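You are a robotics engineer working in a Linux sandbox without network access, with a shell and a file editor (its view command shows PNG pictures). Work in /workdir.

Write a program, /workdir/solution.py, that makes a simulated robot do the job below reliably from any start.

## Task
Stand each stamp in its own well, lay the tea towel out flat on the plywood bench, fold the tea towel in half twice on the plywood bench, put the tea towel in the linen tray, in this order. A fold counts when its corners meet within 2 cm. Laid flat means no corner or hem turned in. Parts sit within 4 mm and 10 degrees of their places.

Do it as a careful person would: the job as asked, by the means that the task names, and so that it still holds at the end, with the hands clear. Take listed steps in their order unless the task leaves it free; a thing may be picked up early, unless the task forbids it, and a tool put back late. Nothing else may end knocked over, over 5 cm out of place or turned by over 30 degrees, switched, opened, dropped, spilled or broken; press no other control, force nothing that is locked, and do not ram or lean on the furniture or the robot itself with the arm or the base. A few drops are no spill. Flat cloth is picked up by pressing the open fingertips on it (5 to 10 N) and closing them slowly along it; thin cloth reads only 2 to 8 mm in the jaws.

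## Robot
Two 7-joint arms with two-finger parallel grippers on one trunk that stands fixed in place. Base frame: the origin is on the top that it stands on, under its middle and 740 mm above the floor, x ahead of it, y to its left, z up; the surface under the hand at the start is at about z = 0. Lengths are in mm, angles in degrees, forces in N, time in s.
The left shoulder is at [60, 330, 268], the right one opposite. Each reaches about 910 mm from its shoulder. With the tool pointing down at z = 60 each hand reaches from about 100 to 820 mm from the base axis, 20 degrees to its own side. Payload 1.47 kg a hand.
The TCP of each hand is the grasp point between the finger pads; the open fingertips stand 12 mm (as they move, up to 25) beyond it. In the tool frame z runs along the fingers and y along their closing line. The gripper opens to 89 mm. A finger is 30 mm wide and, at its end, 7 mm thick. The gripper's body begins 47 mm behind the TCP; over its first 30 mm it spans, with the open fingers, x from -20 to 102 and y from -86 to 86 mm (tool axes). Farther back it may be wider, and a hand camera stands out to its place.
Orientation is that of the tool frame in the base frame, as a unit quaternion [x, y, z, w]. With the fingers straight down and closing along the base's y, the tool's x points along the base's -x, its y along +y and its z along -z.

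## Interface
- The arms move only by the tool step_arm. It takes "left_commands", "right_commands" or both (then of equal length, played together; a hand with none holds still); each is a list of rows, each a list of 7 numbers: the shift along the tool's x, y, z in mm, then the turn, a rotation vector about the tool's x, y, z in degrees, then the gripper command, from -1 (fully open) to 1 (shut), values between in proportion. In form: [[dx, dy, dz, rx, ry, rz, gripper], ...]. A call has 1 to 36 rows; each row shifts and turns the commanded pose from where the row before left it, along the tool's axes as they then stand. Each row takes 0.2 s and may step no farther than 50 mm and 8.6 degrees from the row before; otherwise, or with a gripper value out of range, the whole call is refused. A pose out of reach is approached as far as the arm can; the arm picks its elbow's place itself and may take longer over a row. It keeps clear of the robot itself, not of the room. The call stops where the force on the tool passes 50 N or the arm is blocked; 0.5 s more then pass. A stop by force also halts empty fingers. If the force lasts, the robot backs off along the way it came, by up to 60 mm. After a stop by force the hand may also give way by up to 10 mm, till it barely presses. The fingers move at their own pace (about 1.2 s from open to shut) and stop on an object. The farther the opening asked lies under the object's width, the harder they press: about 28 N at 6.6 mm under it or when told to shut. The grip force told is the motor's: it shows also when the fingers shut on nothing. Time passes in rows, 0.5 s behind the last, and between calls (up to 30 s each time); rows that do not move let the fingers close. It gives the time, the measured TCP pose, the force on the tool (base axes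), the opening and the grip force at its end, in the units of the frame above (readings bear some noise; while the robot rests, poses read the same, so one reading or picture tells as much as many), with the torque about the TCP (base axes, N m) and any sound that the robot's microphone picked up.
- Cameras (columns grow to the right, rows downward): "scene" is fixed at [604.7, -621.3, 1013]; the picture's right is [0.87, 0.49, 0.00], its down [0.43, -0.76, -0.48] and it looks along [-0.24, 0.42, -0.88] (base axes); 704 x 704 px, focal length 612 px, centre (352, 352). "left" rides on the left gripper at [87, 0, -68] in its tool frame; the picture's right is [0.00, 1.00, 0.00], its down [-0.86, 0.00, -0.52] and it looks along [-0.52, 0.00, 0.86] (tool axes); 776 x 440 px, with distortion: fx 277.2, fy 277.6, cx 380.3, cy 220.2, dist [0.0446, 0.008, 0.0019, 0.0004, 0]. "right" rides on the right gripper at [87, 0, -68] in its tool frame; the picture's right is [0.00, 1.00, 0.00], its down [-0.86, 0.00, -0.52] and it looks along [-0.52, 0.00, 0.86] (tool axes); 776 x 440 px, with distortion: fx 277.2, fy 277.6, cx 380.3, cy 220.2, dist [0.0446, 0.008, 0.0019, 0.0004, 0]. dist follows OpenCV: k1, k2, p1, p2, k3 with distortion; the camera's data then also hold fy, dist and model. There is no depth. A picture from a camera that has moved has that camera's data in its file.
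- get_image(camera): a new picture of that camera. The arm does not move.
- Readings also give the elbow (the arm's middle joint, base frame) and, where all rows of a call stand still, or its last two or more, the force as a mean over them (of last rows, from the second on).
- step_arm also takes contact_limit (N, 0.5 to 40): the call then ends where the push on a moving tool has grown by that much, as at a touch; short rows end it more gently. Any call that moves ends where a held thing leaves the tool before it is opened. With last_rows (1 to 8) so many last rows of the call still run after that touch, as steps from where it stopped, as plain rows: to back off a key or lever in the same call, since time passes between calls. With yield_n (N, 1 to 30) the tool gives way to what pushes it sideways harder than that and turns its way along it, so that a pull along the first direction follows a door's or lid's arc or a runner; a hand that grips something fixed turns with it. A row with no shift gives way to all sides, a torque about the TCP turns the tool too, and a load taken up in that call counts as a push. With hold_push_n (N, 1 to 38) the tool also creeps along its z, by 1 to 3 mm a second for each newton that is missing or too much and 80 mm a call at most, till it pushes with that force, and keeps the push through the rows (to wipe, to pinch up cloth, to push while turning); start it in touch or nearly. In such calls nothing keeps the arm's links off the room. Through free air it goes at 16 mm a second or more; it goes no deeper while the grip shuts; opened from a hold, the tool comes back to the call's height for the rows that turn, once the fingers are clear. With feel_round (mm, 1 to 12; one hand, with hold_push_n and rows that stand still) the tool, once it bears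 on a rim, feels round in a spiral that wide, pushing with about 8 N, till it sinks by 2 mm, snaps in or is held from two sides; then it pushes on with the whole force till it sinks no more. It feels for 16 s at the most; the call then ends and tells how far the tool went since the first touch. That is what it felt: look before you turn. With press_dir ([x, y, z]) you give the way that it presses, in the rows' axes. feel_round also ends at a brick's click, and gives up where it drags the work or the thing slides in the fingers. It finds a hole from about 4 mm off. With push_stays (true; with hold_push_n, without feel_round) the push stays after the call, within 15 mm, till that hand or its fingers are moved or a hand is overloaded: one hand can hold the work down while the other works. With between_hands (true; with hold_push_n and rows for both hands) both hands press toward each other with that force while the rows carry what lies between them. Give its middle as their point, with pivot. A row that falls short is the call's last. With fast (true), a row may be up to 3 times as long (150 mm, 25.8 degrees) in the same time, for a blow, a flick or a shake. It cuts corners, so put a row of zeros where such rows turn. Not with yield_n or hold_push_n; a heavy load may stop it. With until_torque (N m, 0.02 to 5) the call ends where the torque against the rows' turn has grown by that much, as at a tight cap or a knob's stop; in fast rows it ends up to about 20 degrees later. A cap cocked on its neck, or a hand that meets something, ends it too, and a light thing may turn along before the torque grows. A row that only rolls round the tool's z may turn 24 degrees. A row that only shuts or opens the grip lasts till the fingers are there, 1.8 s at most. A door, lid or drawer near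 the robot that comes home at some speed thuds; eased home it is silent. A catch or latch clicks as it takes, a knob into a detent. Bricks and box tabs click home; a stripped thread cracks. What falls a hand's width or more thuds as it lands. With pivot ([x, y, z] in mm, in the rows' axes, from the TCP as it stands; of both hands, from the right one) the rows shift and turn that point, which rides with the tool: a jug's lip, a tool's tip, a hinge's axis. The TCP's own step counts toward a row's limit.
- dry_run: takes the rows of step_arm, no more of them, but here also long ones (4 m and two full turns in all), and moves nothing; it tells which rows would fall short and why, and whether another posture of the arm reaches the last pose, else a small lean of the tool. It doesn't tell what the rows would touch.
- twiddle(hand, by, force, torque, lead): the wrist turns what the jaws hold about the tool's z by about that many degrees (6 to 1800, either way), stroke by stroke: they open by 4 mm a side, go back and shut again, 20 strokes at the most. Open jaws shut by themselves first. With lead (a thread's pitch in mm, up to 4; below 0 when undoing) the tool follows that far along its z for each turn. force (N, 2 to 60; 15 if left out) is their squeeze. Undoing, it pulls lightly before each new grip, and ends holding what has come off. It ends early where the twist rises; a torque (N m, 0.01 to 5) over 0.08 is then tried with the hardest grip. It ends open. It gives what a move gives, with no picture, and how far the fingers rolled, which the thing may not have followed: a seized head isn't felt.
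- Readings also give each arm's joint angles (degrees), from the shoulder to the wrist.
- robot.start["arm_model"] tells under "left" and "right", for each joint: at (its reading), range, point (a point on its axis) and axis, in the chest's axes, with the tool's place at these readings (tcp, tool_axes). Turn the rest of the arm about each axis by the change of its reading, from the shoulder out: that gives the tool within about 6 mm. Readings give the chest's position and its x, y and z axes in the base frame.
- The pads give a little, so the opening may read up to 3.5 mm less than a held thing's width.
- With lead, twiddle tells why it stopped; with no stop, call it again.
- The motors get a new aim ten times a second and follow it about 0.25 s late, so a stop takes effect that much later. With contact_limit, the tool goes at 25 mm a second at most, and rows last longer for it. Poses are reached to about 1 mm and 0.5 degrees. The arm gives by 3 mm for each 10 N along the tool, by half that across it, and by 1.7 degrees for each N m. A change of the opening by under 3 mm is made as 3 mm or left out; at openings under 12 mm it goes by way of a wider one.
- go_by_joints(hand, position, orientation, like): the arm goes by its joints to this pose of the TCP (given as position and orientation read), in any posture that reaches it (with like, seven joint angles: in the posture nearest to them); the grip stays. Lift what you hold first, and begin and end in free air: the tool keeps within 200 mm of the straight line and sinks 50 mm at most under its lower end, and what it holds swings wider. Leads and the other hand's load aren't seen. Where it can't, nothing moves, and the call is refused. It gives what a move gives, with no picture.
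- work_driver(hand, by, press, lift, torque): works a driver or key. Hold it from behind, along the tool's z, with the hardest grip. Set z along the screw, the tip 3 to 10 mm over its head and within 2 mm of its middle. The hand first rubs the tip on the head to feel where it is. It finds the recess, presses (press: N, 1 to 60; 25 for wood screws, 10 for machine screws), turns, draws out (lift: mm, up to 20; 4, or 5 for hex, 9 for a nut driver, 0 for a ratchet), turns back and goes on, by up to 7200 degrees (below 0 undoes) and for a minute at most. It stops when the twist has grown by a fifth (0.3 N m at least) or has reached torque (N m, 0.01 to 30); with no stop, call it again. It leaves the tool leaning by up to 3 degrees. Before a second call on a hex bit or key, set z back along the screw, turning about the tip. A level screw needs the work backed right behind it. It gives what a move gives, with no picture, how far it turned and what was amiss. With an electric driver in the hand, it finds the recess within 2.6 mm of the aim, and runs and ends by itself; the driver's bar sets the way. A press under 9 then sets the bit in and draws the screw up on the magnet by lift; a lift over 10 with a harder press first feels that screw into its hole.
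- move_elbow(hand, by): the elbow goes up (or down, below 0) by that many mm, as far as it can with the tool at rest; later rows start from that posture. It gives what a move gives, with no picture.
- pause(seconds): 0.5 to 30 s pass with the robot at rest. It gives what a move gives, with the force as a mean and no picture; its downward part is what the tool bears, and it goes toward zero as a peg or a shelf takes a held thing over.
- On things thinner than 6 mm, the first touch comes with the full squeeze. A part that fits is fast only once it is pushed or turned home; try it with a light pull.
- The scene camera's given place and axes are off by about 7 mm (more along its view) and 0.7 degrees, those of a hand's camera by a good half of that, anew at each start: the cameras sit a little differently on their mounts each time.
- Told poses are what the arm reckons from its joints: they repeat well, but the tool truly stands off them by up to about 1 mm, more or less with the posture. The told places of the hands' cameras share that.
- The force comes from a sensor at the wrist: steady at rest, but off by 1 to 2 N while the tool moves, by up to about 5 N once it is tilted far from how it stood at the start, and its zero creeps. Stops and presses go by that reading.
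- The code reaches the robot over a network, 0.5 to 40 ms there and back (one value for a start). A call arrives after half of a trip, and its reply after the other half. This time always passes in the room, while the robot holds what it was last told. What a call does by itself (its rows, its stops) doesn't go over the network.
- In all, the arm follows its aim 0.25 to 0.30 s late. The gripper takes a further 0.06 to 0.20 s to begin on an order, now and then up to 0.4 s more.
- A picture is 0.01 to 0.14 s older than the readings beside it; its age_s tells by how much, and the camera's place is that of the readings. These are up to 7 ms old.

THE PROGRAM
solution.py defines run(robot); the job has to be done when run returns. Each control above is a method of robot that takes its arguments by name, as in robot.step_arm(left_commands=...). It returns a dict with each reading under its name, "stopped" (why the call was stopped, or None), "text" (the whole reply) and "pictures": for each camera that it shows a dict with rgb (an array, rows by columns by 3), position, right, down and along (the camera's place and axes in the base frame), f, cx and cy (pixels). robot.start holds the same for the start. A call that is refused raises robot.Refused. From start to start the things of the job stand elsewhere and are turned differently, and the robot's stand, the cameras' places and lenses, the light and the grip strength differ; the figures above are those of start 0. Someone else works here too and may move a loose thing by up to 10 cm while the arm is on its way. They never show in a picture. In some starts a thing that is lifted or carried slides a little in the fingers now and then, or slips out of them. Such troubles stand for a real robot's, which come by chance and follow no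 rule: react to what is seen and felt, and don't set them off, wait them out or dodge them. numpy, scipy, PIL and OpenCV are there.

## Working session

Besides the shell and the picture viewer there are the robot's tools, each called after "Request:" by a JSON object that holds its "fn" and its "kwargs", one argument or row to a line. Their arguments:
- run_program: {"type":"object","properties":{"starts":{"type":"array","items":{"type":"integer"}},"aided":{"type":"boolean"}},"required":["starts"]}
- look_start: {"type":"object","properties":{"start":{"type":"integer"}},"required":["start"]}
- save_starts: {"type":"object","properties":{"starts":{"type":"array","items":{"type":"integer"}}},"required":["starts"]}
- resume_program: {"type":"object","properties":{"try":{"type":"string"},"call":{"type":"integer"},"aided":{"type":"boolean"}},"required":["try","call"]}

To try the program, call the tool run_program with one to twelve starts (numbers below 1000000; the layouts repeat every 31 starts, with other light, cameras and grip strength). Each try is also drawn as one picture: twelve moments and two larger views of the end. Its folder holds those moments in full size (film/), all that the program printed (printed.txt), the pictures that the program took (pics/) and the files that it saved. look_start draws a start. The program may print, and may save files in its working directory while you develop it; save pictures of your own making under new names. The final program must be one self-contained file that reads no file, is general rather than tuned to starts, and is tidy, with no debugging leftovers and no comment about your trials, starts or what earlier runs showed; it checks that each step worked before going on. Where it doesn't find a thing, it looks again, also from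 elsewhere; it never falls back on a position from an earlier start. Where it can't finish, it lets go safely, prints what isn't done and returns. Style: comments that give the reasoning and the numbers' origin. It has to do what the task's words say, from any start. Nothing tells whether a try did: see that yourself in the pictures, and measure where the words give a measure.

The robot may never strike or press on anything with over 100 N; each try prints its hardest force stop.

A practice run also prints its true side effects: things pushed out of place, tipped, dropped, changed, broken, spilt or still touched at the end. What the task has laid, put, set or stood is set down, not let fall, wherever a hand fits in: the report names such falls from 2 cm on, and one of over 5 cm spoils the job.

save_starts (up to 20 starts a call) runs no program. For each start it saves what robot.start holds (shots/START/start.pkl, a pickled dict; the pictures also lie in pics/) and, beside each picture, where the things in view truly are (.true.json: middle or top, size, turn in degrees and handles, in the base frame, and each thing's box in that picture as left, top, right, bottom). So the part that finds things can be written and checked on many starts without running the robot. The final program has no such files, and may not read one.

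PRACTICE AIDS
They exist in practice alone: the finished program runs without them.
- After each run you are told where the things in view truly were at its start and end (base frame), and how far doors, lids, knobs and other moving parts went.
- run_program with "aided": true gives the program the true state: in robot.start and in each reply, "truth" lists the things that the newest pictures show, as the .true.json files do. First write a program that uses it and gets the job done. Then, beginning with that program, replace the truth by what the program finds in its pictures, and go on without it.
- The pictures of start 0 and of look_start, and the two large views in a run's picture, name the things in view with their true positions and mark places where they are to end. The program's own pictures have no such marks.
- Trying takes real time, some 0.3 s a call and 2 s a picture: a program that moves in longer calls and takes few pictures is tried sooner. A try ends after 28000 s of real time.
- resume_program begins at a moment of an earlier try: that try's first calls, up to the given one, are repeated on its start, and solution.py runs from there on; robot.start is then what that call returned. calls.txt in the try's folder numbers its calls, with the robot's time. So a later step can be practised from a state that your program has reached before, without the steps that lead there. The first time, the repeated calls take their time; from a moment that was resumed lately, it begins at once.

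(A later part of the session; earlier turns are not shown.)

```bash
cd /workdir && ls && wc -l src/*.py && cat bx.sh build.sh
```

```text
__pycache__
an10.py
an11.py
an12.py
an13.py
an14.py
an15.py
an16.py
an17.py
an3.py
an5.py
an6.py
an7.py
an8.py
an9.py
build.sh
bx.sh
cam.py
ctx.py
dev.py
f1.py
f2.py
f3.py
f4.py
f5.py
fake.py
fit.py
fits.pkl
g1.py
g2.py
g3.py
g4.py
g5.py
ik.py
k1.py
m10.py
m11.py
m12.py
m13.py
m6.py
m7.py
m8.py
m9.py
mk.py
mkr.py
mont.py
mounts.pkl
pics
ref.npy
rel.py
runs
shots
show.py
solution.py
src
src_old
start0
t1.py
t10.py
t2.py
t3.py
t4.py
t5.py
t6.py
t7.py
t8.py
t9.py
tab.py
v
v2.py
vf.py
vs.py
vt.py
vw.py
vw2.py
vy.py
vz.py
x
x2
     3 src/00_head.py
    49 src/05_debug.py
   101 src/10_geom.py
   166 src/20_view.py
   140 src/30_holder.py
   240 src/40_stamp.py
   193 src/50_arms.py
   389 src/60_stamps.py
   328 src/70_towel.py
   227 src/75_cloth.py
   387 src/80_job.py
    22 src/90_main.py
  2245 total
#!/bin/sh
# bx.sh 'VAR dict'
cd /workdir; (cat src/*.py x2/ident.py; echo "VAR=$1") > solution.py; python3 -m py_compile solution.py
#!/bin/sh
# build.sh [final]
cd /workdir
if [ "$1" = final ]; then cat src/*.py | python3 -c "
import sys
out=[];dedent=None
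for l in sys.stdin.read().split('\n'):
    if l.endswith('#DBG'): continue
    out.append(l)
print('\n'.join(out).rstrip())" > solution.py
else cat src/*.py > solution.py; fi
python3 -m py_compile solution.py && wc -l solution.py
```

```bash
cd /workdir && cat src/00_head.py src/05_debug.py src/10_geom.py src/50_arms.py
```

```text
import cv2
import numpy as np
from scipy.spatial.transform import Rotation
import pickle, time  #DBG
np.set_printoptions(precision=1, suppress=True, linewidth=200)  #DBG
LOG, NOTES, TRUTH = [], [], {}  #DBG
def note(*a): NOTES.append(" ".join(map(str, a)))  #DBG
def say(*a): note(*a); print(*a)  #DBG
def remember(**k): LOG[-1].update(k)  #DBG
def picture(arms, c): arms.robot.get_image(camera=c)  #DBG
def trace(arms, hands): note("     t", arms.now["time"], "#%d" % arms.robot.calls, *["%s%s w%s F%s E%s" % (h[0], np.round(arms.pose(h)[:6], 1).tolist(), arms.width(h), arms.force(h).tolist(), np.int32(arms.now[h + "_elbow"]).tolist()) for h in hands], arms.now["stopped"] or "")  #DBG
def compare(s):  #DBG
    t = TRUTH.get(NAMES[s.k] + " stamp")  #DBG
    if t: note("  truth", NAMES[s.k], s.point([-5.25 * (s.k == 2), 0, 26]) - t["centre"], t["tilt"], round(s.tilt), round(nearest(bearing(s.axes[:, 0]) - t["yaw"] - [0, 0, 30, 30, 90, 90, 90, -18][s.k], 0, SYMMETRY[s.k]), 1))  #DBG
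class Spy:  #DBG
    def __init__(self, r): self.r, self.start, self.Refused, self.calls, self.last = r, r.start, r.Refused, 0, r.start  #DBG
    def __getattr__(self, name):  #DBG
        def call(**k):  #DBG
            self.calls += 1  #DBG
            out = getattr(self.r, name)(**k)  #DBG
            if name == "get_image":  #DBG
                T = {t["name"]: t for t in out.get("truth") or []}  #DBG
                TRUTH.update(T)  #DBG
                pic = dict(out["pictures"][k["camera"]])  #DBG
                pic["rgb"] = cv2.imencode(".png", np.ascontiguousarray(pic["rgb"]), [cv2.IMWRITE_PNG_COMPRESSION, 1])[1]  #DBG
                LOG.append(dict(cam=k["camera"], pic=pic, truth=T, call=self.calls, now={a: b for a, b in self.last.items() if a not in ("pictures", "truth", "arm_model")}))  #DBG
                note("     pic", len(LOG) - 1, k["camera"])  #DBG
            elif name != "dry_run": self.last = out  #DBG
            return out  #DBG
        return call  #DBG
    def save(self):  #DBG
        pickle.dump(LOG, open("log.pkl", "wb")); open("notes.txt", "w").write("\n".join(NOTES) + "\n")  #DBG
X = dict(over=372, lead=(12, 14), tests=((), ()), late=0.5, tol=5, skew=0.5)  #DBG
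def tw(tag, **k):  #DBG
    t = TRUTH.get("tea towel"); remember(tag=tag, **k); note("  TRUTH", tag, t and (t["lies_open"], t["top_z"], np.int32(t["own_corners"]).tolist()))  #DBG
def snap(arms, tag, cam): picture(arms, cam); tw(tag)  #DBG
def gaps():  #DBG
    t = TRUTH.get("tea towel")  #DBG
    if t: c = np.array(t["own_corners"]); return [int(np.linalg.norm(c[i] - c[j])) for i, j in ((0, 1), (2, 3), (0, 3), (1, 2), (0, 2), (1, 3))]  #DBG
def I(a): return str(np.int32(np.round(a)).tolist()).replace(" ", "")  #DBG
def own4(): return np.array(TRUTH["tea towel"]["own_corners"] if "tea towel" in TRUTH else np.zeros((4, 3)), float)  #DBG
def arcs(job):  #DBG
    c = own4(); d = c[:, 0] - job.front; c[:, 0] = np.where((d > -3) & (c[:, 2] < 0), np.hypot(d, c[:, 2] - 1), d); return c  #DBG
def near_true(job, points, low=0):  #DBG
    c = arcs(job) + [job.front, 0, 0]; c[:, 0] += 999 * low * (c[:, 2] > 40); return np.array([c[np.linalg.norm(c[:, :2] - p, axis=1).argmin(), :2] for p in points])  #DBG
def order(job, far, near): c = own4(); X["order"] = [np.linalg.norm(c[:, :2] - p, axis=1).argmin() for p in (near[0], far[0], far[1], near[1])]  #DBG
def jaws(arms):  #DBG
    for h in (LEFT, RIGHT): j = (own4() - arms.tip(h)) @ tool_axes(arms.pose(h)); note("EXP jaws", h[0], arms.width(h), I(j[np.linalg.norm(j, axis=1) < 70]))  #DBG
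def report(job, tag, u, v):  #DBG
    c = (arcs(job) if tag == "F1" else own4())[X["order"]]; c = np.column_stack([c[:, :2] @ np.array([u, v]).T, c[:, 2]])  #DBG
    if tag == "F1": say("EXP F1 left", I(c[1] - c[0]), "right", I(c[2] - c[3]))  #DBG
    else: say("EXP", tag, "D", I(c[0] - c[1]), "A", I(c[2] - c[1]), "B", I(c[3] - c[1]), "MAX", gaps() and max(gaps()))  #DBG


# ---------------------------------------------------------------- geometry

def unit(v):
    v = np.asarray(v, float)
    return v / np.maximum(np.linalg.norm(v, axis=-1, keepdims=True), 1e-9)


def heading(deg):
    return np.array([np.cos(np.radians(deg)), np.sin(np.radians(deg))])


def bearing(v):
    return float(np.degrees(np.arctan2(v[1], v[0])))


def nearest(angle, to, period=360.0):
    """The angle, shifted by whole periods, that lies nearest to another."""
    return to + (angle - to + period / 2) % period - period / 2


def turned(points, deg):
    c, s = heading(deg)
    return np.asarray(points, float) @ np.array([[c, s], [-s, c]])


def at_height(points, z):
    points = np.asarray(points, float)
    return np.concatenate([points, np.broadcast_to(z, points.shape[:-1])[..., None]], -1)


def spin(vector):
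    """Rotation matrix of a rotation vector in degrees."""
    return cv2.Rodrigues(np.radians(np.asarray(vector, float)))[0]


def ring(count, rx, ry, first=0.0):
    a = np.radians(first + np.arange(count) * 360.0 / count)
    return np.stack([rx * np.cos(a), ry * np.sin(a)], -1)


def rectangle(length, width):
    return np.array([[1, 1], [-1, 1], [-1, -1], [1, -1]]) * [length / 2, width / 2]


def grown(polygon, by):
    """A convex, counter-clockwise polygon with every side moved outward."""
    side = unit(np.roll(polygon, -1, 0) - polygon)
    after = np.stack([side[:, 1], -side[:, 0]], -1)
    before = np.roll(after, 1, 0)
    return polygon + by * (after + before) / (1 + (after * before).sum(1, keepdims=True))


def along_edges(starts, ends, step):
    """Points about a step apart on straight edges: points, directions, edge numbers."""
    counts = np.maximum(1, np.round(np.linalg.norm(ends - starts, axis=1) / step)).astype(int)
    edge = np.repeat(np.arange(len(counts)), counts)
    share = (np.arange(len(edge)) - (np.cumsum(counts) - counts)[edge] + 0.5) / counts[edge]
    span = (ends - starts)[edge]
    return starts[edge] + share[:, None] * span, unit(span), edge


def outline(polygon, step):
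    return along_edges(polygon, np.roll(polygon, -1, 0), step)[:2]


def box_distance(points, box):
    """Distance from points to a box (middle, yaw, size) seen from above; below 0 inside it."""
    middle, yaw, size = box
    over = np.abs(turned(np.asarray(points)[..., :2] - middle, -yaw)) - np.asarray(size) / 2
    return np.linalg.norm(np.maximum(over, 0), axis=-1) + np.minimum(over.max(-1), 0)


def within(points, polygon, margin=0.0):
    """Which points lie in a convex, counter-clockwise polygon that has grown by `margin`."""
    side = unit(np.roll(polygon, -1, 0) - polygon)
    offset = points[..., None, :] - polygon
    return (offset[..., 0] * side[:, 1] - offset[..., 1] * side[:, 0]).max(-1) < margin


def hull_of(points):
    """Numbers of the points that form their convex hull, counter-clockwise."""
    return cv2.convexHull(np.float32(points), returnPoints=False).ravel()


def crossing(origins, directions):
    """The point nearest to several rays."""
    flat = [np.eye(3) - np.outer(d, d) for d in directions]
    return np.linalg.lstsq(np.concatenate(flat), np.concatenate([f @ o for f, o in zip(flat, origins)]),
                           rcond=None)[0]


def solve(residuals, start, rounds=3):
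    """Gauss-Newton on a few parameters that are all of the order of mm and degrees."""
    x = np.array(start, float)
    for _ in range(rounds):
        r = residuals(x)
        jacobian = np.stack([(residuals(x + 0.01 * e) - r) / 0.01 for e in np.eye(len(x))], 1)
        x -= np.linalg.solve(jacobian.T @ jacobian + 1e-4 * np.eye(len(x)), jacobian.T @ r)
    return x


# ---------------------------------------------------------------- the arms

LEFT, RIGHT = "left", "right"
SHOULDER = {LEFT: np.array([60.0, 330.0]), RIGHT: np.array([60.0, -330.0])}
SHOULDER_HEIGHT = 268.0
WRIST, WRIST_OFFSET = 247.0, 76.0  # the wrist's bend lies that far behind the TCP and beside the tool's axis
DOWN = np.diag([-1.0, 1.0, -1.0])  # the tool's axes with the fingers straight down, at yaw 0
WIDE = 89.0                        # the gripper's full opening
TIP = 24.5                         # from the TCP to the ends of nearly shut fingers
CAMERA = np.array([87.0, 0.0, -68.0])  # the hand camera in the tool's axes


class Trouble(Exception):
    """A step didn't go as planned. The caller looks again and tries anew."""


def pose(point, yaw, opening, pitch=0.0, roll=0.0):
    """A hand's pose as seven numbers that can be interpolated. The camera looks along the yaw's
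    heading from behind the fingers; a pitch above 0 leans the hand over with the camera on top."""
    return np.array([*point, yaw, pitch, roll, opening], float)


def tool_axes(p):
    return Rotation.from_euler("ZYX", p[3:6], degrees=True).as_matrix() @ DOWN


def pose_of(position, axes, about_yaw, opening):
    yaw, pitch, roll = Rotation.from_matrix(axes @ DOWN).as_euler("ZYX", degrees=True)
    return pose(position, nearest(yaw, about_yaw), opening, pitch, roll)


def changed(p, z=None, opening=None, up=0.0, back=0.0):
    """A pose at another height or opening, raised, or drawn back along the fingers."""
    p = p.copy()
    p[:3] += np.array([0, 0, up]) - back * tool_axes(p)[:, 2]
    p[2] = p[2] if z is None else z
    p[6] = p[6] if opening is None else opening
    return p


def finger_length(opening):
    """From the TCP to the fingertips, which swing on an arc as they close."""
    return 12 + (TIP - 11.5) * np.sqrt(max(1 - (opening / WIDE) ** 2, 0))


def easy_yaw(hand, point):
    """The yaw at which the wrist is in the middle of its 175 degrees to either side."""
    return bearing(np.asarray(point)[:2] - SHOULDER[hand]) - 180


def tip_pose(hand, tip, yaw, opening, lean=(0.0, 0.0), level=False):
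    """The pose with the fingertips at a point. The hand's top leans by `lean` (degrees toward x and y), and
    by as much more as the arm needs: upper arm and forearm make 649 mm, the elbow folds no tighter than
    to 245 mm, and with a high wrist nearer than 300 mm it would stick out behind, at the wall.
    With `level` the hand only leans so that both fingertips stay equally high."""
    away = tip[:2] - SHOULDER[hand]
    toward = heading(yaw) if level else unit(away) if np.linalg.norm(away) > 450 else heading(0)
    for more in sorted(range(-40, 41), key=abs):
        axes = spin(np.cross([0, 0, 1], [*lean + more * toward, 0])) @ tool_axes(pose([0, 0, 0], yaw, 0))
        wrist = tip - (TIP + WRIST) * axes[:, 2] - [*SHOULDER[hand], SHOULDER_HEIGHT]
        along = wrist @ axes[:, 2]
        stretch = np.hypot(np.sqrt(wrist @ wrist - along ** 2) - WRIST_OFFSET, along)
        if np.hypot(*wrist[:2]) > 245 + 55 * ramp(wrist[2], 0, 180) and stretch < 635:
            break
    return pose_of(tip - TIP * axes[:, 2] + [0, 0, 15 * abs(axes[2, 0])], axes, yaw, opening)


class Arms:
    """Both arms, moved by poses. step_arm counts from the pose last commanded, and its readings
    scatter by 0.3 mm, so that pose is kept here and only drawn a little toward each reading."""

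    def __init__(self, robot):
        self.robot, self.now = robot, robot.start
        self.mount = {hand: np.zeros(6) for hand in SHOULDER}
        self.poses = {hand: self.reading(hand, self.width(hand)) for hand in SHOULDER}

    def width(self, hand):
        return self.now[hand + "_gripper_width"]

    def force(self, hand):
        return np.array(self.now[hand + "_force"], float)

    def pose(self, hand):
        return self.poses[hand].copy()

    def tip(self, hand):
        return changed(self.pose(hand), back=-TIP)[:3]

    def reading(self, hand, opening):
        """The measured pose, with the yaw counted on through full turns as the wrist has it."""
        position = self.now[hand + "_position"]
        wrist = self.now[hand + "_joint angles"][6] * (1 if hand == LEFT else -1)
        axes = Rotation.from_quat(self.now[hand + "_orientation"]).as_matrix()
        return pose_of(position, axes, easy_yaw(hand, position) + wrist, opening)

    def step(self, paths, **options):
        """One call of step_arm. Returns None on arrival, or else why it ended early."""
        self.now = self.robot.step_arm(
            **{hand + "_commands": self.rows(hand, path) for hand, path in paths.items()}, **options)
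        ended, pressing = self.now["stopped"], "hold_push_n" in options
        for hand, path in paths.items():
            off = self.reading(hand, path[-1][6]) - path[-1]
            off[3] = off[3] if abs(off[3]) < 270 else nearest(off[3], 0)
            if not (ended or pressing) and (np.linalg.norm(off[:3]) > 8 or np.abs(off[3:6]).max() > 5):
                ended = "the %s arm fell short" % hand
            self.poses[hand] = path[-1] + off * (1.0 if ended or pressing else 0.25)
        trace(self, paths)  #DBG
        return ended

    def rows(self, hand, poses):
        here = self.pose(hand)
        position, axes, rows = here[:3], tool_axes(here), []
        for p in poses:
            shift = (p[:3] - position) @ axes
            turn = Rotation.from_matrix(axes.T @ tool_axes(p)).as_rotvec(degrees=True)
            shift *= 49.5 / max(49.5, np.linalg.norm(shift))
            turn *= 8.55 / max(8.55, np.linalg.norm(turn))
            rows.append(np.round([*shift, *turn, np.clip(1 - 2 * p[6] / WIDE, -1, 1)], 4).tolist())
            position, axes = position + axes @ shift, axes @ spin(turn)
        return rows

    def between(self, paths, step):
        """Rows of all these hands' poses, up to `step` mm and a row's turn apart."""
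        points = np.array([[self.pose(hand), *path] for hand, path in paths.items()]).swapaxes(0, 1)
        poses = []
        for start, change in zip(points, np.diff(points, axis=0)):
            rows = int(np.ceil(max(1, np.linalg.norm(change[:, :3], axis=1).max() / step,
                                   np.abs(change[:, 3:6]).sum(1).max() / 8.4) - 1e-6))
            poses += [start + change * (row + 1) / rows for row in range(rows)]
        return np.array(poses)

    def move(self, paths, step=45.0, **options):
        """Take one hand or both through lists of poses, at up to `step` mm a row.
        Returns None on arrival, or else why the move ended early."""
        poses = self.between(paths, step)
        for first in range(0, len(poses), 35):
            part = poses[first:first + 35]
            if not options:
                part = np.concatenate([part, part[-1:]])  # a row of rest lets the late arm catch up
            ended = self.step({hand: part[:, i] for i, hand in enumerate(paths)}, **options)
            if ended and not self.now["stopped"]:  # an arm that only lagged gets there with a second call
                note("     short", self.now["text"][:200].replace("\n", " "))  #DBG
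                here = np.array([self.pose(hand) for hand in paths])
                part = part[np.abs(part - here)[..., :6].sum((1, 2)).argmin():]
                ended = self.step({hand: part[:, i] for i, hand in enumerate(paths)}, **options)
            if ended:
                return ended
        return None

    def raise_elbow(self, hand):
        """As the wrist turns, the elbow drifts sideways, toward the walls. At its highest it is back in line."""
        here = self.pose(hand)
        reach = (here[:3] - WRIST * tool_axes(here)[:, 2])[:2] - SHOULDER[hand]
        aside = turned(self.now[hand + "_elbow"][:2] - SHOULDER[hand], -bearing(reach))[1]
        if abs(aside) > 50:
            before = self.now[hand + "_elbow"]  #DBG
            self.now = self.robot.move_elbow(hand=hand, by=150)
            note("     elbow", hand, int(aside), before, self.now[hand + "_elbow"], self.reading(hand, here[6]) - here, self.now["time"])  #DBG

    def go(self, paths, step=45.0):
        """A move through free air, which has to arrive. A long turn is made in parts, for the elbow's sake."""
        poses = self.between(paths, step)
        turning = np.abs(np.diff(poses[..., 3], axis=0)).max(1).sum() if len(poses) > 1 else 0
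        for part in np.array_split(poses, int(turning // 110) + 1):
            for i, hand in enumerate(paths):
                if np.abs(part[:, i] - self.pose(hand))[:, :4].max() > 50:
                    self.raise_elbow(hand)
            stopped = self.move({hand: part[:, i] for i, hand in enumerate(paths)}, step)
            if stopped:
                raise Trouble(stopped)

    def grip(self, openings, **options):
        """Move only the fingers; such a row lasts till they are there."""
        self.step({hand: [changed(self.pose(hand), opening=opening)] for hand, opening in openings.items()},
                  **options)

    def travel(self, hand, aim, height):
        """Up to a height that clears everything, across, and down to a pose."""
        here = self.pose(hand)
        self.go({hand: [changed(here, z=max(here[2], height)), changed(aim, z=max(aim[2], height)), aim]})

    def look(self, hand):
        """A picture of the hand's camera, in which the places of its own fingers are known."""
        view = View(self.robot.get_image(camera=hand)["pictures"][hand], self.mount[hand])
        here, half = self.pose(hand), self.width(hand) / 2
        tip = finger_length(2 * half)
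        for side in (-1, 1):
            finger = [[x, side * y, z] for x in (-15, 15) for y, z in
                      ((half, tip), (half + 9, tip), (half, -30), (half + 30, -30))]
            view.cover(here[:3] + finger @ tool_axes(here).T)
        return view
```

```bash
cd /workdir && cat src/75_cloth.py
```

```text
# ---------------------------------------------------------------- the hands on cloth

SIDE = {LEFT: 1, RIGHT: -1}
PARKED = {LEFT: pose([400, 220, 300], -240, WIDE), RIGHT: pose([380, -430, 380], -200, WIDE)}


def pair_at(middle, deg, span):
    return middle + np.outer([0.5, -0.5], span * heading(deg))


def corner_pose(hand, place, z, lean, roll=0.0, tilt=0.0, turn=0.0):
    """A shut hand that leans in from its own side, to hold a corner by its two faces. At roll 0 one finger
    lies above the other; at roll 90 the cloth hangs straight down from them. The tilt swings the hand's
    top ahead, and the turn is about the vertical."""
    yaw = -180 - SIDE[hand] * roll
    axes = (spin([0, 0, turn]) @ spin([0, tilt, 0]) @ spin([-SIDE[hand] * lean, 0, 0])
            @ tool_axes(pose([0, 0, 0], yaw, 0)))
    return pose_of(at_height(place, z) - TIP * axes[:, 2], axes, yaw + turn, 0.0)


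def opened(p, opening):
    """A leaning pose at another opening, with the lower fingertip still where it was."""
    axes = tool_axes(p)
    shift = [0, np.sign(axes[2, 1]) * (opening - p[6]) / 2, finger_length(p[6]) - finger_length(opening)]
    return changed(p + [*axes @ shift, 0, 0, 0, 0], opening=opening)


def share_out(pair, end):
    """Which hand takes which of two points, with which yaw, so that they can go on to lie side by side
    round `end`. The cameras face away from each other, unless there is room for one between the hands."""
    span, options = np.linalg.norm(pair[0] - pair[1]), []
    for left, right in (pair, pair[::-1]):
        points, bar = {LEFT: left, RIGHT: right}, bearing(left - right)
        turn = nearest(90 - bar, 0)
        for inward in (None, LEFT, RIGHT) if span > 215 else (None,):
            cost, yaws = abs(turn) / 60 + max(abs(turn) - 125, 0) + 0.2 * bool(inward), {}
            for hand, point in points.items():
                first, last = easy_yaw(hand, point), easy_yaw(hand, end + [0, SIDE[hand] * span / 2])
                yaws[hand] = nearest(bar + 180 * ((hand == LEFT) != (hand == inward)), (first + last - turn) / 2)
                wrist = max(abs(yaws[hand] - first), abs(yaws[hand] + turn - last))
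                lean = tip_pose(hand, at_height(point, 0.0), yaws[hand], 0, level=True)[4]
                cost += max(wrist - 155, 0) + wrist / 200 + abs(lean) / 8
            options.append((cost, points, yaws))
    return min(options, key=lambda option: option[0])[1:]


class Cloth:
    """Three ways to move cloth: slide it under open fingertips, pinch up a ridge of it, or take two corners
    by their faces. Only the last leaves the hems as they are, and it needs them to stick out over an edge."""

    def __init__(self, arms):
        self.arms, self.yaws, self.bar, self.by_corners = arms, {}, 0.0, False

    def tips(self):
        return np.array([self.arms.tip(hand)[:2] for hand in SIDE])

    def span(self):
        return np.linalg.norm(np.subtract(*self.tips()))

    @staticmethod
    def way_up(hand, start):
        """Poses that lead off the cloth, then up and away from the robot, where the elbows have room."""
        x, y, z = changed(start, back=-TIP)[:3]
        return [changed(start, up=30 * (z < 30))] + [
            tip_pose(hand, np.array([max(x, ahead), y, max(z, height)]), start[3], start[6])
            for ahead, height in ((200, 90), (360, 190))]

    def park(self, hands):
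        """Out of the way; one after the other where one stands ahead of the other."""
        ways = {hand: self.way_up(hand, self.arms.pose(hand)) + [PARKED[hand]] for hand in hands
                if np.abs(self.arms.pose(hand) - PARKED[hand]).max() > 10}
        if len(ways) > 1 and np.subtract(*self.tips())[1] > 180:
            return self.arms.go(ways)
        for hand in sorted(ways, key=lambda one: -ways[one][0][0]):
            self.arms.go({hand: ways[hand]})

    def hover(self, grips):
        """Bring the hands to 30 mm above these poses, the one nearer to the robot first."""
        self.park([hand for hand in SIDE if hand not in grips or len(grips) > 1])
        for hand in sorted(grips, key=lambda one: grips[one][0]):
            self.arms.go({hand: self.way_up(hand, grips[hand])[::-1]})
            self.arms.raise_elbow(hand)

    def press(self, grips, force):
        self.arms.move({hand: [changed(grip, up=2)] for hand, grip in grips.items()}, 6.0, contact_limit=force - 1)
        self.arms.step({hand: [self.arms.pose(hand)] * 4 for hand in grips}, hold_push_n=force)

    def check_hold(self, hands):
        note("EXP hold", [self.arms.width(hand) for hand in hands])  #DBG
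        if min(self.arms.width(hand) for hand in hands) < 1.0:  # one layer reads 1.5 mm at the least
            raise Trouble("the fingers didn't get hold of the tea towel")

    # ---- sliding

    def slide(self, points, yaw, opening, layers, legs, marks):
        """Press on the cloth and slide it as one piece, by legs of a shift and a turn about the points' middle.
        Cloth holds to the pads better than to the wood, so 5 N do. `marks` are the shapes as last seen."""
        middle = np.mean(list(points.values()), 0)

        def poses(motion):
            return {hand: tip_pose(hand, at_height(middle + motion[:2] + turned(point - middle, motion[2]),
                                                   layers * LAYER + finger_length(opening) - TIP - 2),
                                   yaw + motion[2], opening, level=True) for hand, point in points.items()}

        done = np.zeros(3)
        grips = poses(done)
        self.hover(grips)
        hand = next(iter(points))
        shapes = whole_shapes(self.arms.look(hand), layers)
        stayed, moved = (len(pairs_of(Sheet([0, 0], 0, 1), marks, shapes, reach)[0]) for reach in (16, 80))
        tw("hover", marks=marks, layers=layers, mount=self.arms.mount[hand]); note("EXP hover", stayed, moved, len(shapes))  #DBG
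        if stayed <= moved / 2 and X.get("strict"):
            raise Trouble("the tea towel is no longer where it was")
        self.press(grips, 5)
        deeper = {hand: self.arms.pose(hand)[2] - grips[hand][2] for hand in points}
        for leg in np.array(legs, float):
            rows = int(np.clip(max(np.linalg.norm(leg[:2]) / 6, abs(leg[2]) / 5), 2, 32))
            stations = [poses(done + leg * min(row / rows, 1)) for row in range(1, rows + 3)]
            ended = self.arms.step({hand: [changed(station[hand], up=deeper[hand]) for station in stations]
                                    for hand in points}, hold_push_n=5)
            if ended:
                raise Trouble(ended)
            done += leg
            for hand in points:
                deeper[hand] = self.arms.pose(hand)[2] - stations[-1][hand][2]
                self.arms.raise_elbow(hand)
        self.arms.move({hand: [changed(self.arms.pose(hand), up=32)] for hand in points}, 10.0)

    # ---- by ridges

    def take_ridges(self, points, yaws):
        """Gather 45 mm of cloth into a ridge, pressing with 7 N; that works anywhere on the towel."""
        grips = {hand: tip_pose(hand, at_height(points[hand], 0.0), yaws[hand], 45, level=True) for hand in points}
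        self.hover(grips)
        self.press(grips, 7)
        self.yaws, self.bar = dict(yaws), bearing(np.subtract(*self.tips()))
        self.arms.grip({hand: 0.0 for hand in points}, hold_push_n=7)
        self.check_hold(points)

    def lead(self, stations, step=20.0, **options):
        """Lead two ridges through stations of both places and a height. The hands turn with the line between them."""
        paths = {hand: [] for hand in SIDE}
        for places, z in stations:
            turn = nearest(bearing(places[0] - places[1]) - self.bar, 0)
            self.bar += turn
            for hand, place in zip(SIDE, places):
                self.yaws[hand] += turn
                paths[hand].append(tip_pose(hand, at_height(place, z), self.yaws[hand], 0.0))
        if options:
            self.arms.move(paths, step, **options)
        else:
            self.arms.go(paths, step)

    def drop_ridges(self):
        self.arms.step({hand: [changed(self.arms.pose(hand), opening=opening) for opening in (10, 20, 30, 30, 30)]
                        for hand in self.yaws})
        self.arms.move({hand: [changed(self.arms.pose(hand), up=30)] for hand in self.yaws}, 10.0)
        self.yaws = {}

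    # ---- by corners

    def reach_out(self, corners):
        """Hands above and outside two corners. From there the cameras look back at the towel."""
        self.arms.go({hand: [changed(self.arms.pose(hand), z=max(self.arms.pose(hand)[2], 130)),
                             tip_pose(hand, at_height(corner + [-50, 70 * SIDE[hand]], 130.0), -180, 75, [0, 25 * SIDE[hand]])]
                      for hand, corner in zip(SIDE, corners)}, 30.0)

    def take_corners(self, x, sides, bite):
        """The open jaws go down beside two corners that stick out over the bench's edge, then in round them.
        The lower finger, from 46 mm down, scoops up a corner that droops; the upper one shuts on it."""
        def through(*stations):
            return {hand: [opened(corner_pose(hand, [x, y + SIDE[hand] * out], z, 55), opening)
                           for out, z, opening in stations] for hand, y in zip(SIDE, sides)}

        self.arms.go(through((20, 45, 75)), 30.0)
        if self.arms.move(through((20, -46, 75)), 12.0, contact_limit=6):
            raise Trouble("a hand met the bench on its way to a corner")
        self.arms.go(through((-bite, -46, 75)), 8.0)
        self.arms.move(through((-bite, -12, 45), (-bite, -2, 22), (-bite, 0, 12), (-bite, 0, 0)), 4.0)
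        self.arms.grip({hand: 0.0 for hand in SIDE})
        self.by_corners = True
        snap(self.arms, "held", "scene"); jaws(self.arms)  #DBG
        self.check_hold(SIDE)

    def carry(self, stations, step, **options):
        """Carry two corners through stations of both places, then the height and angles of corner_pose."""
        rows = np.array([[*np.ravel(places), *rest, 0, 0, 0][:9] for places, *rest in stations], float)
        rows = np.vstack([rows[:1]] + [np.linspace(a, b, int(np.abs(b - a)[5:].sum() / 20) + 2)[1:]
                                       for a, b in zip(rows, rows[1:])])
        for hand in SIDE:
            self.arms.raise_elbow(hand)
        ended = self.arms.move({hand: [corner_pose(hand, row[2 * i:2 * i + 2], *row[4:]) for row in rows]
                                for i, hand in enumerate(SIDE)}, step, **options)
        if ended and not options:
            raise Trouble(ended)
        self.check_hold(SIDE)

    def drop_corners(self, opening):
        """Lift the upper fingers, and draw the hands off along their own length, so that nothing is dragged."""
        self.arms.step({hand: [opened(changed(self.arms.pose(hand), opening=3), opening)] * 4 for hand in SIDE})
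        self.by_corners = False
        self.arms.move({hand: [changed(self.arms.pose(hand), back=44)] for hand in SIDE}, 6.0)
        self.arms.move({hand: [changed(self.arms.pose(hand), up=70)] for hand in SIDE}, 20.0)

    # ---- after a mishap

    def give_up_hold(self, place):
        """Lower what is still held onto the bench round a place, open, and rise. A towel that hangs by one
        corner is 100 mm longer, so it first goes higher, to clear the front edge."""
        hands = list(SIDE) if self.by_corners else list(self.yaws)
        tips = np.array([self.arms.tip(hand) for hand in hands])
        if any(self.arms.width(hand) > 1 for hand in hands) and tips[:, 2].max() > 55:
            top, ends = tips[:, 2].max(), tips[:, :2] - tips[:, :2].mean(0) + place
            top = min(top + 100, 530) if top > 250 else top
            for places, z in ((tips[:, :2], top), (ends + [130, 0], top), (ends + [60, 0], top / 2), (ends, 35)):
                self.arms.move({hand: [corner_pose(hand, point, z, 50, 80, -25 * ramp(z, 250, 450)) if self.by_corners
                                       else tip_pose(hand, at_height(point, z), self.arms.pose(hand)[3], 0.0)]
                                for hand, point in zip(hands, places)}, 20.0)
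        if hands:
            self.arms.grip({hand: 40.0 for hand in hands})
        self.yaws, self.by_corners = {}, False
        low = [hand for hand in SIDE if self.arms.tip(hand)[2] < 100]
        if low:
            self.arms.move({hand: [changed(self.arms.pose(hand), back=44),
                                   changed(self.arms.pose(hand), back=44, up=70)] for hand in low}, 15.0)
```

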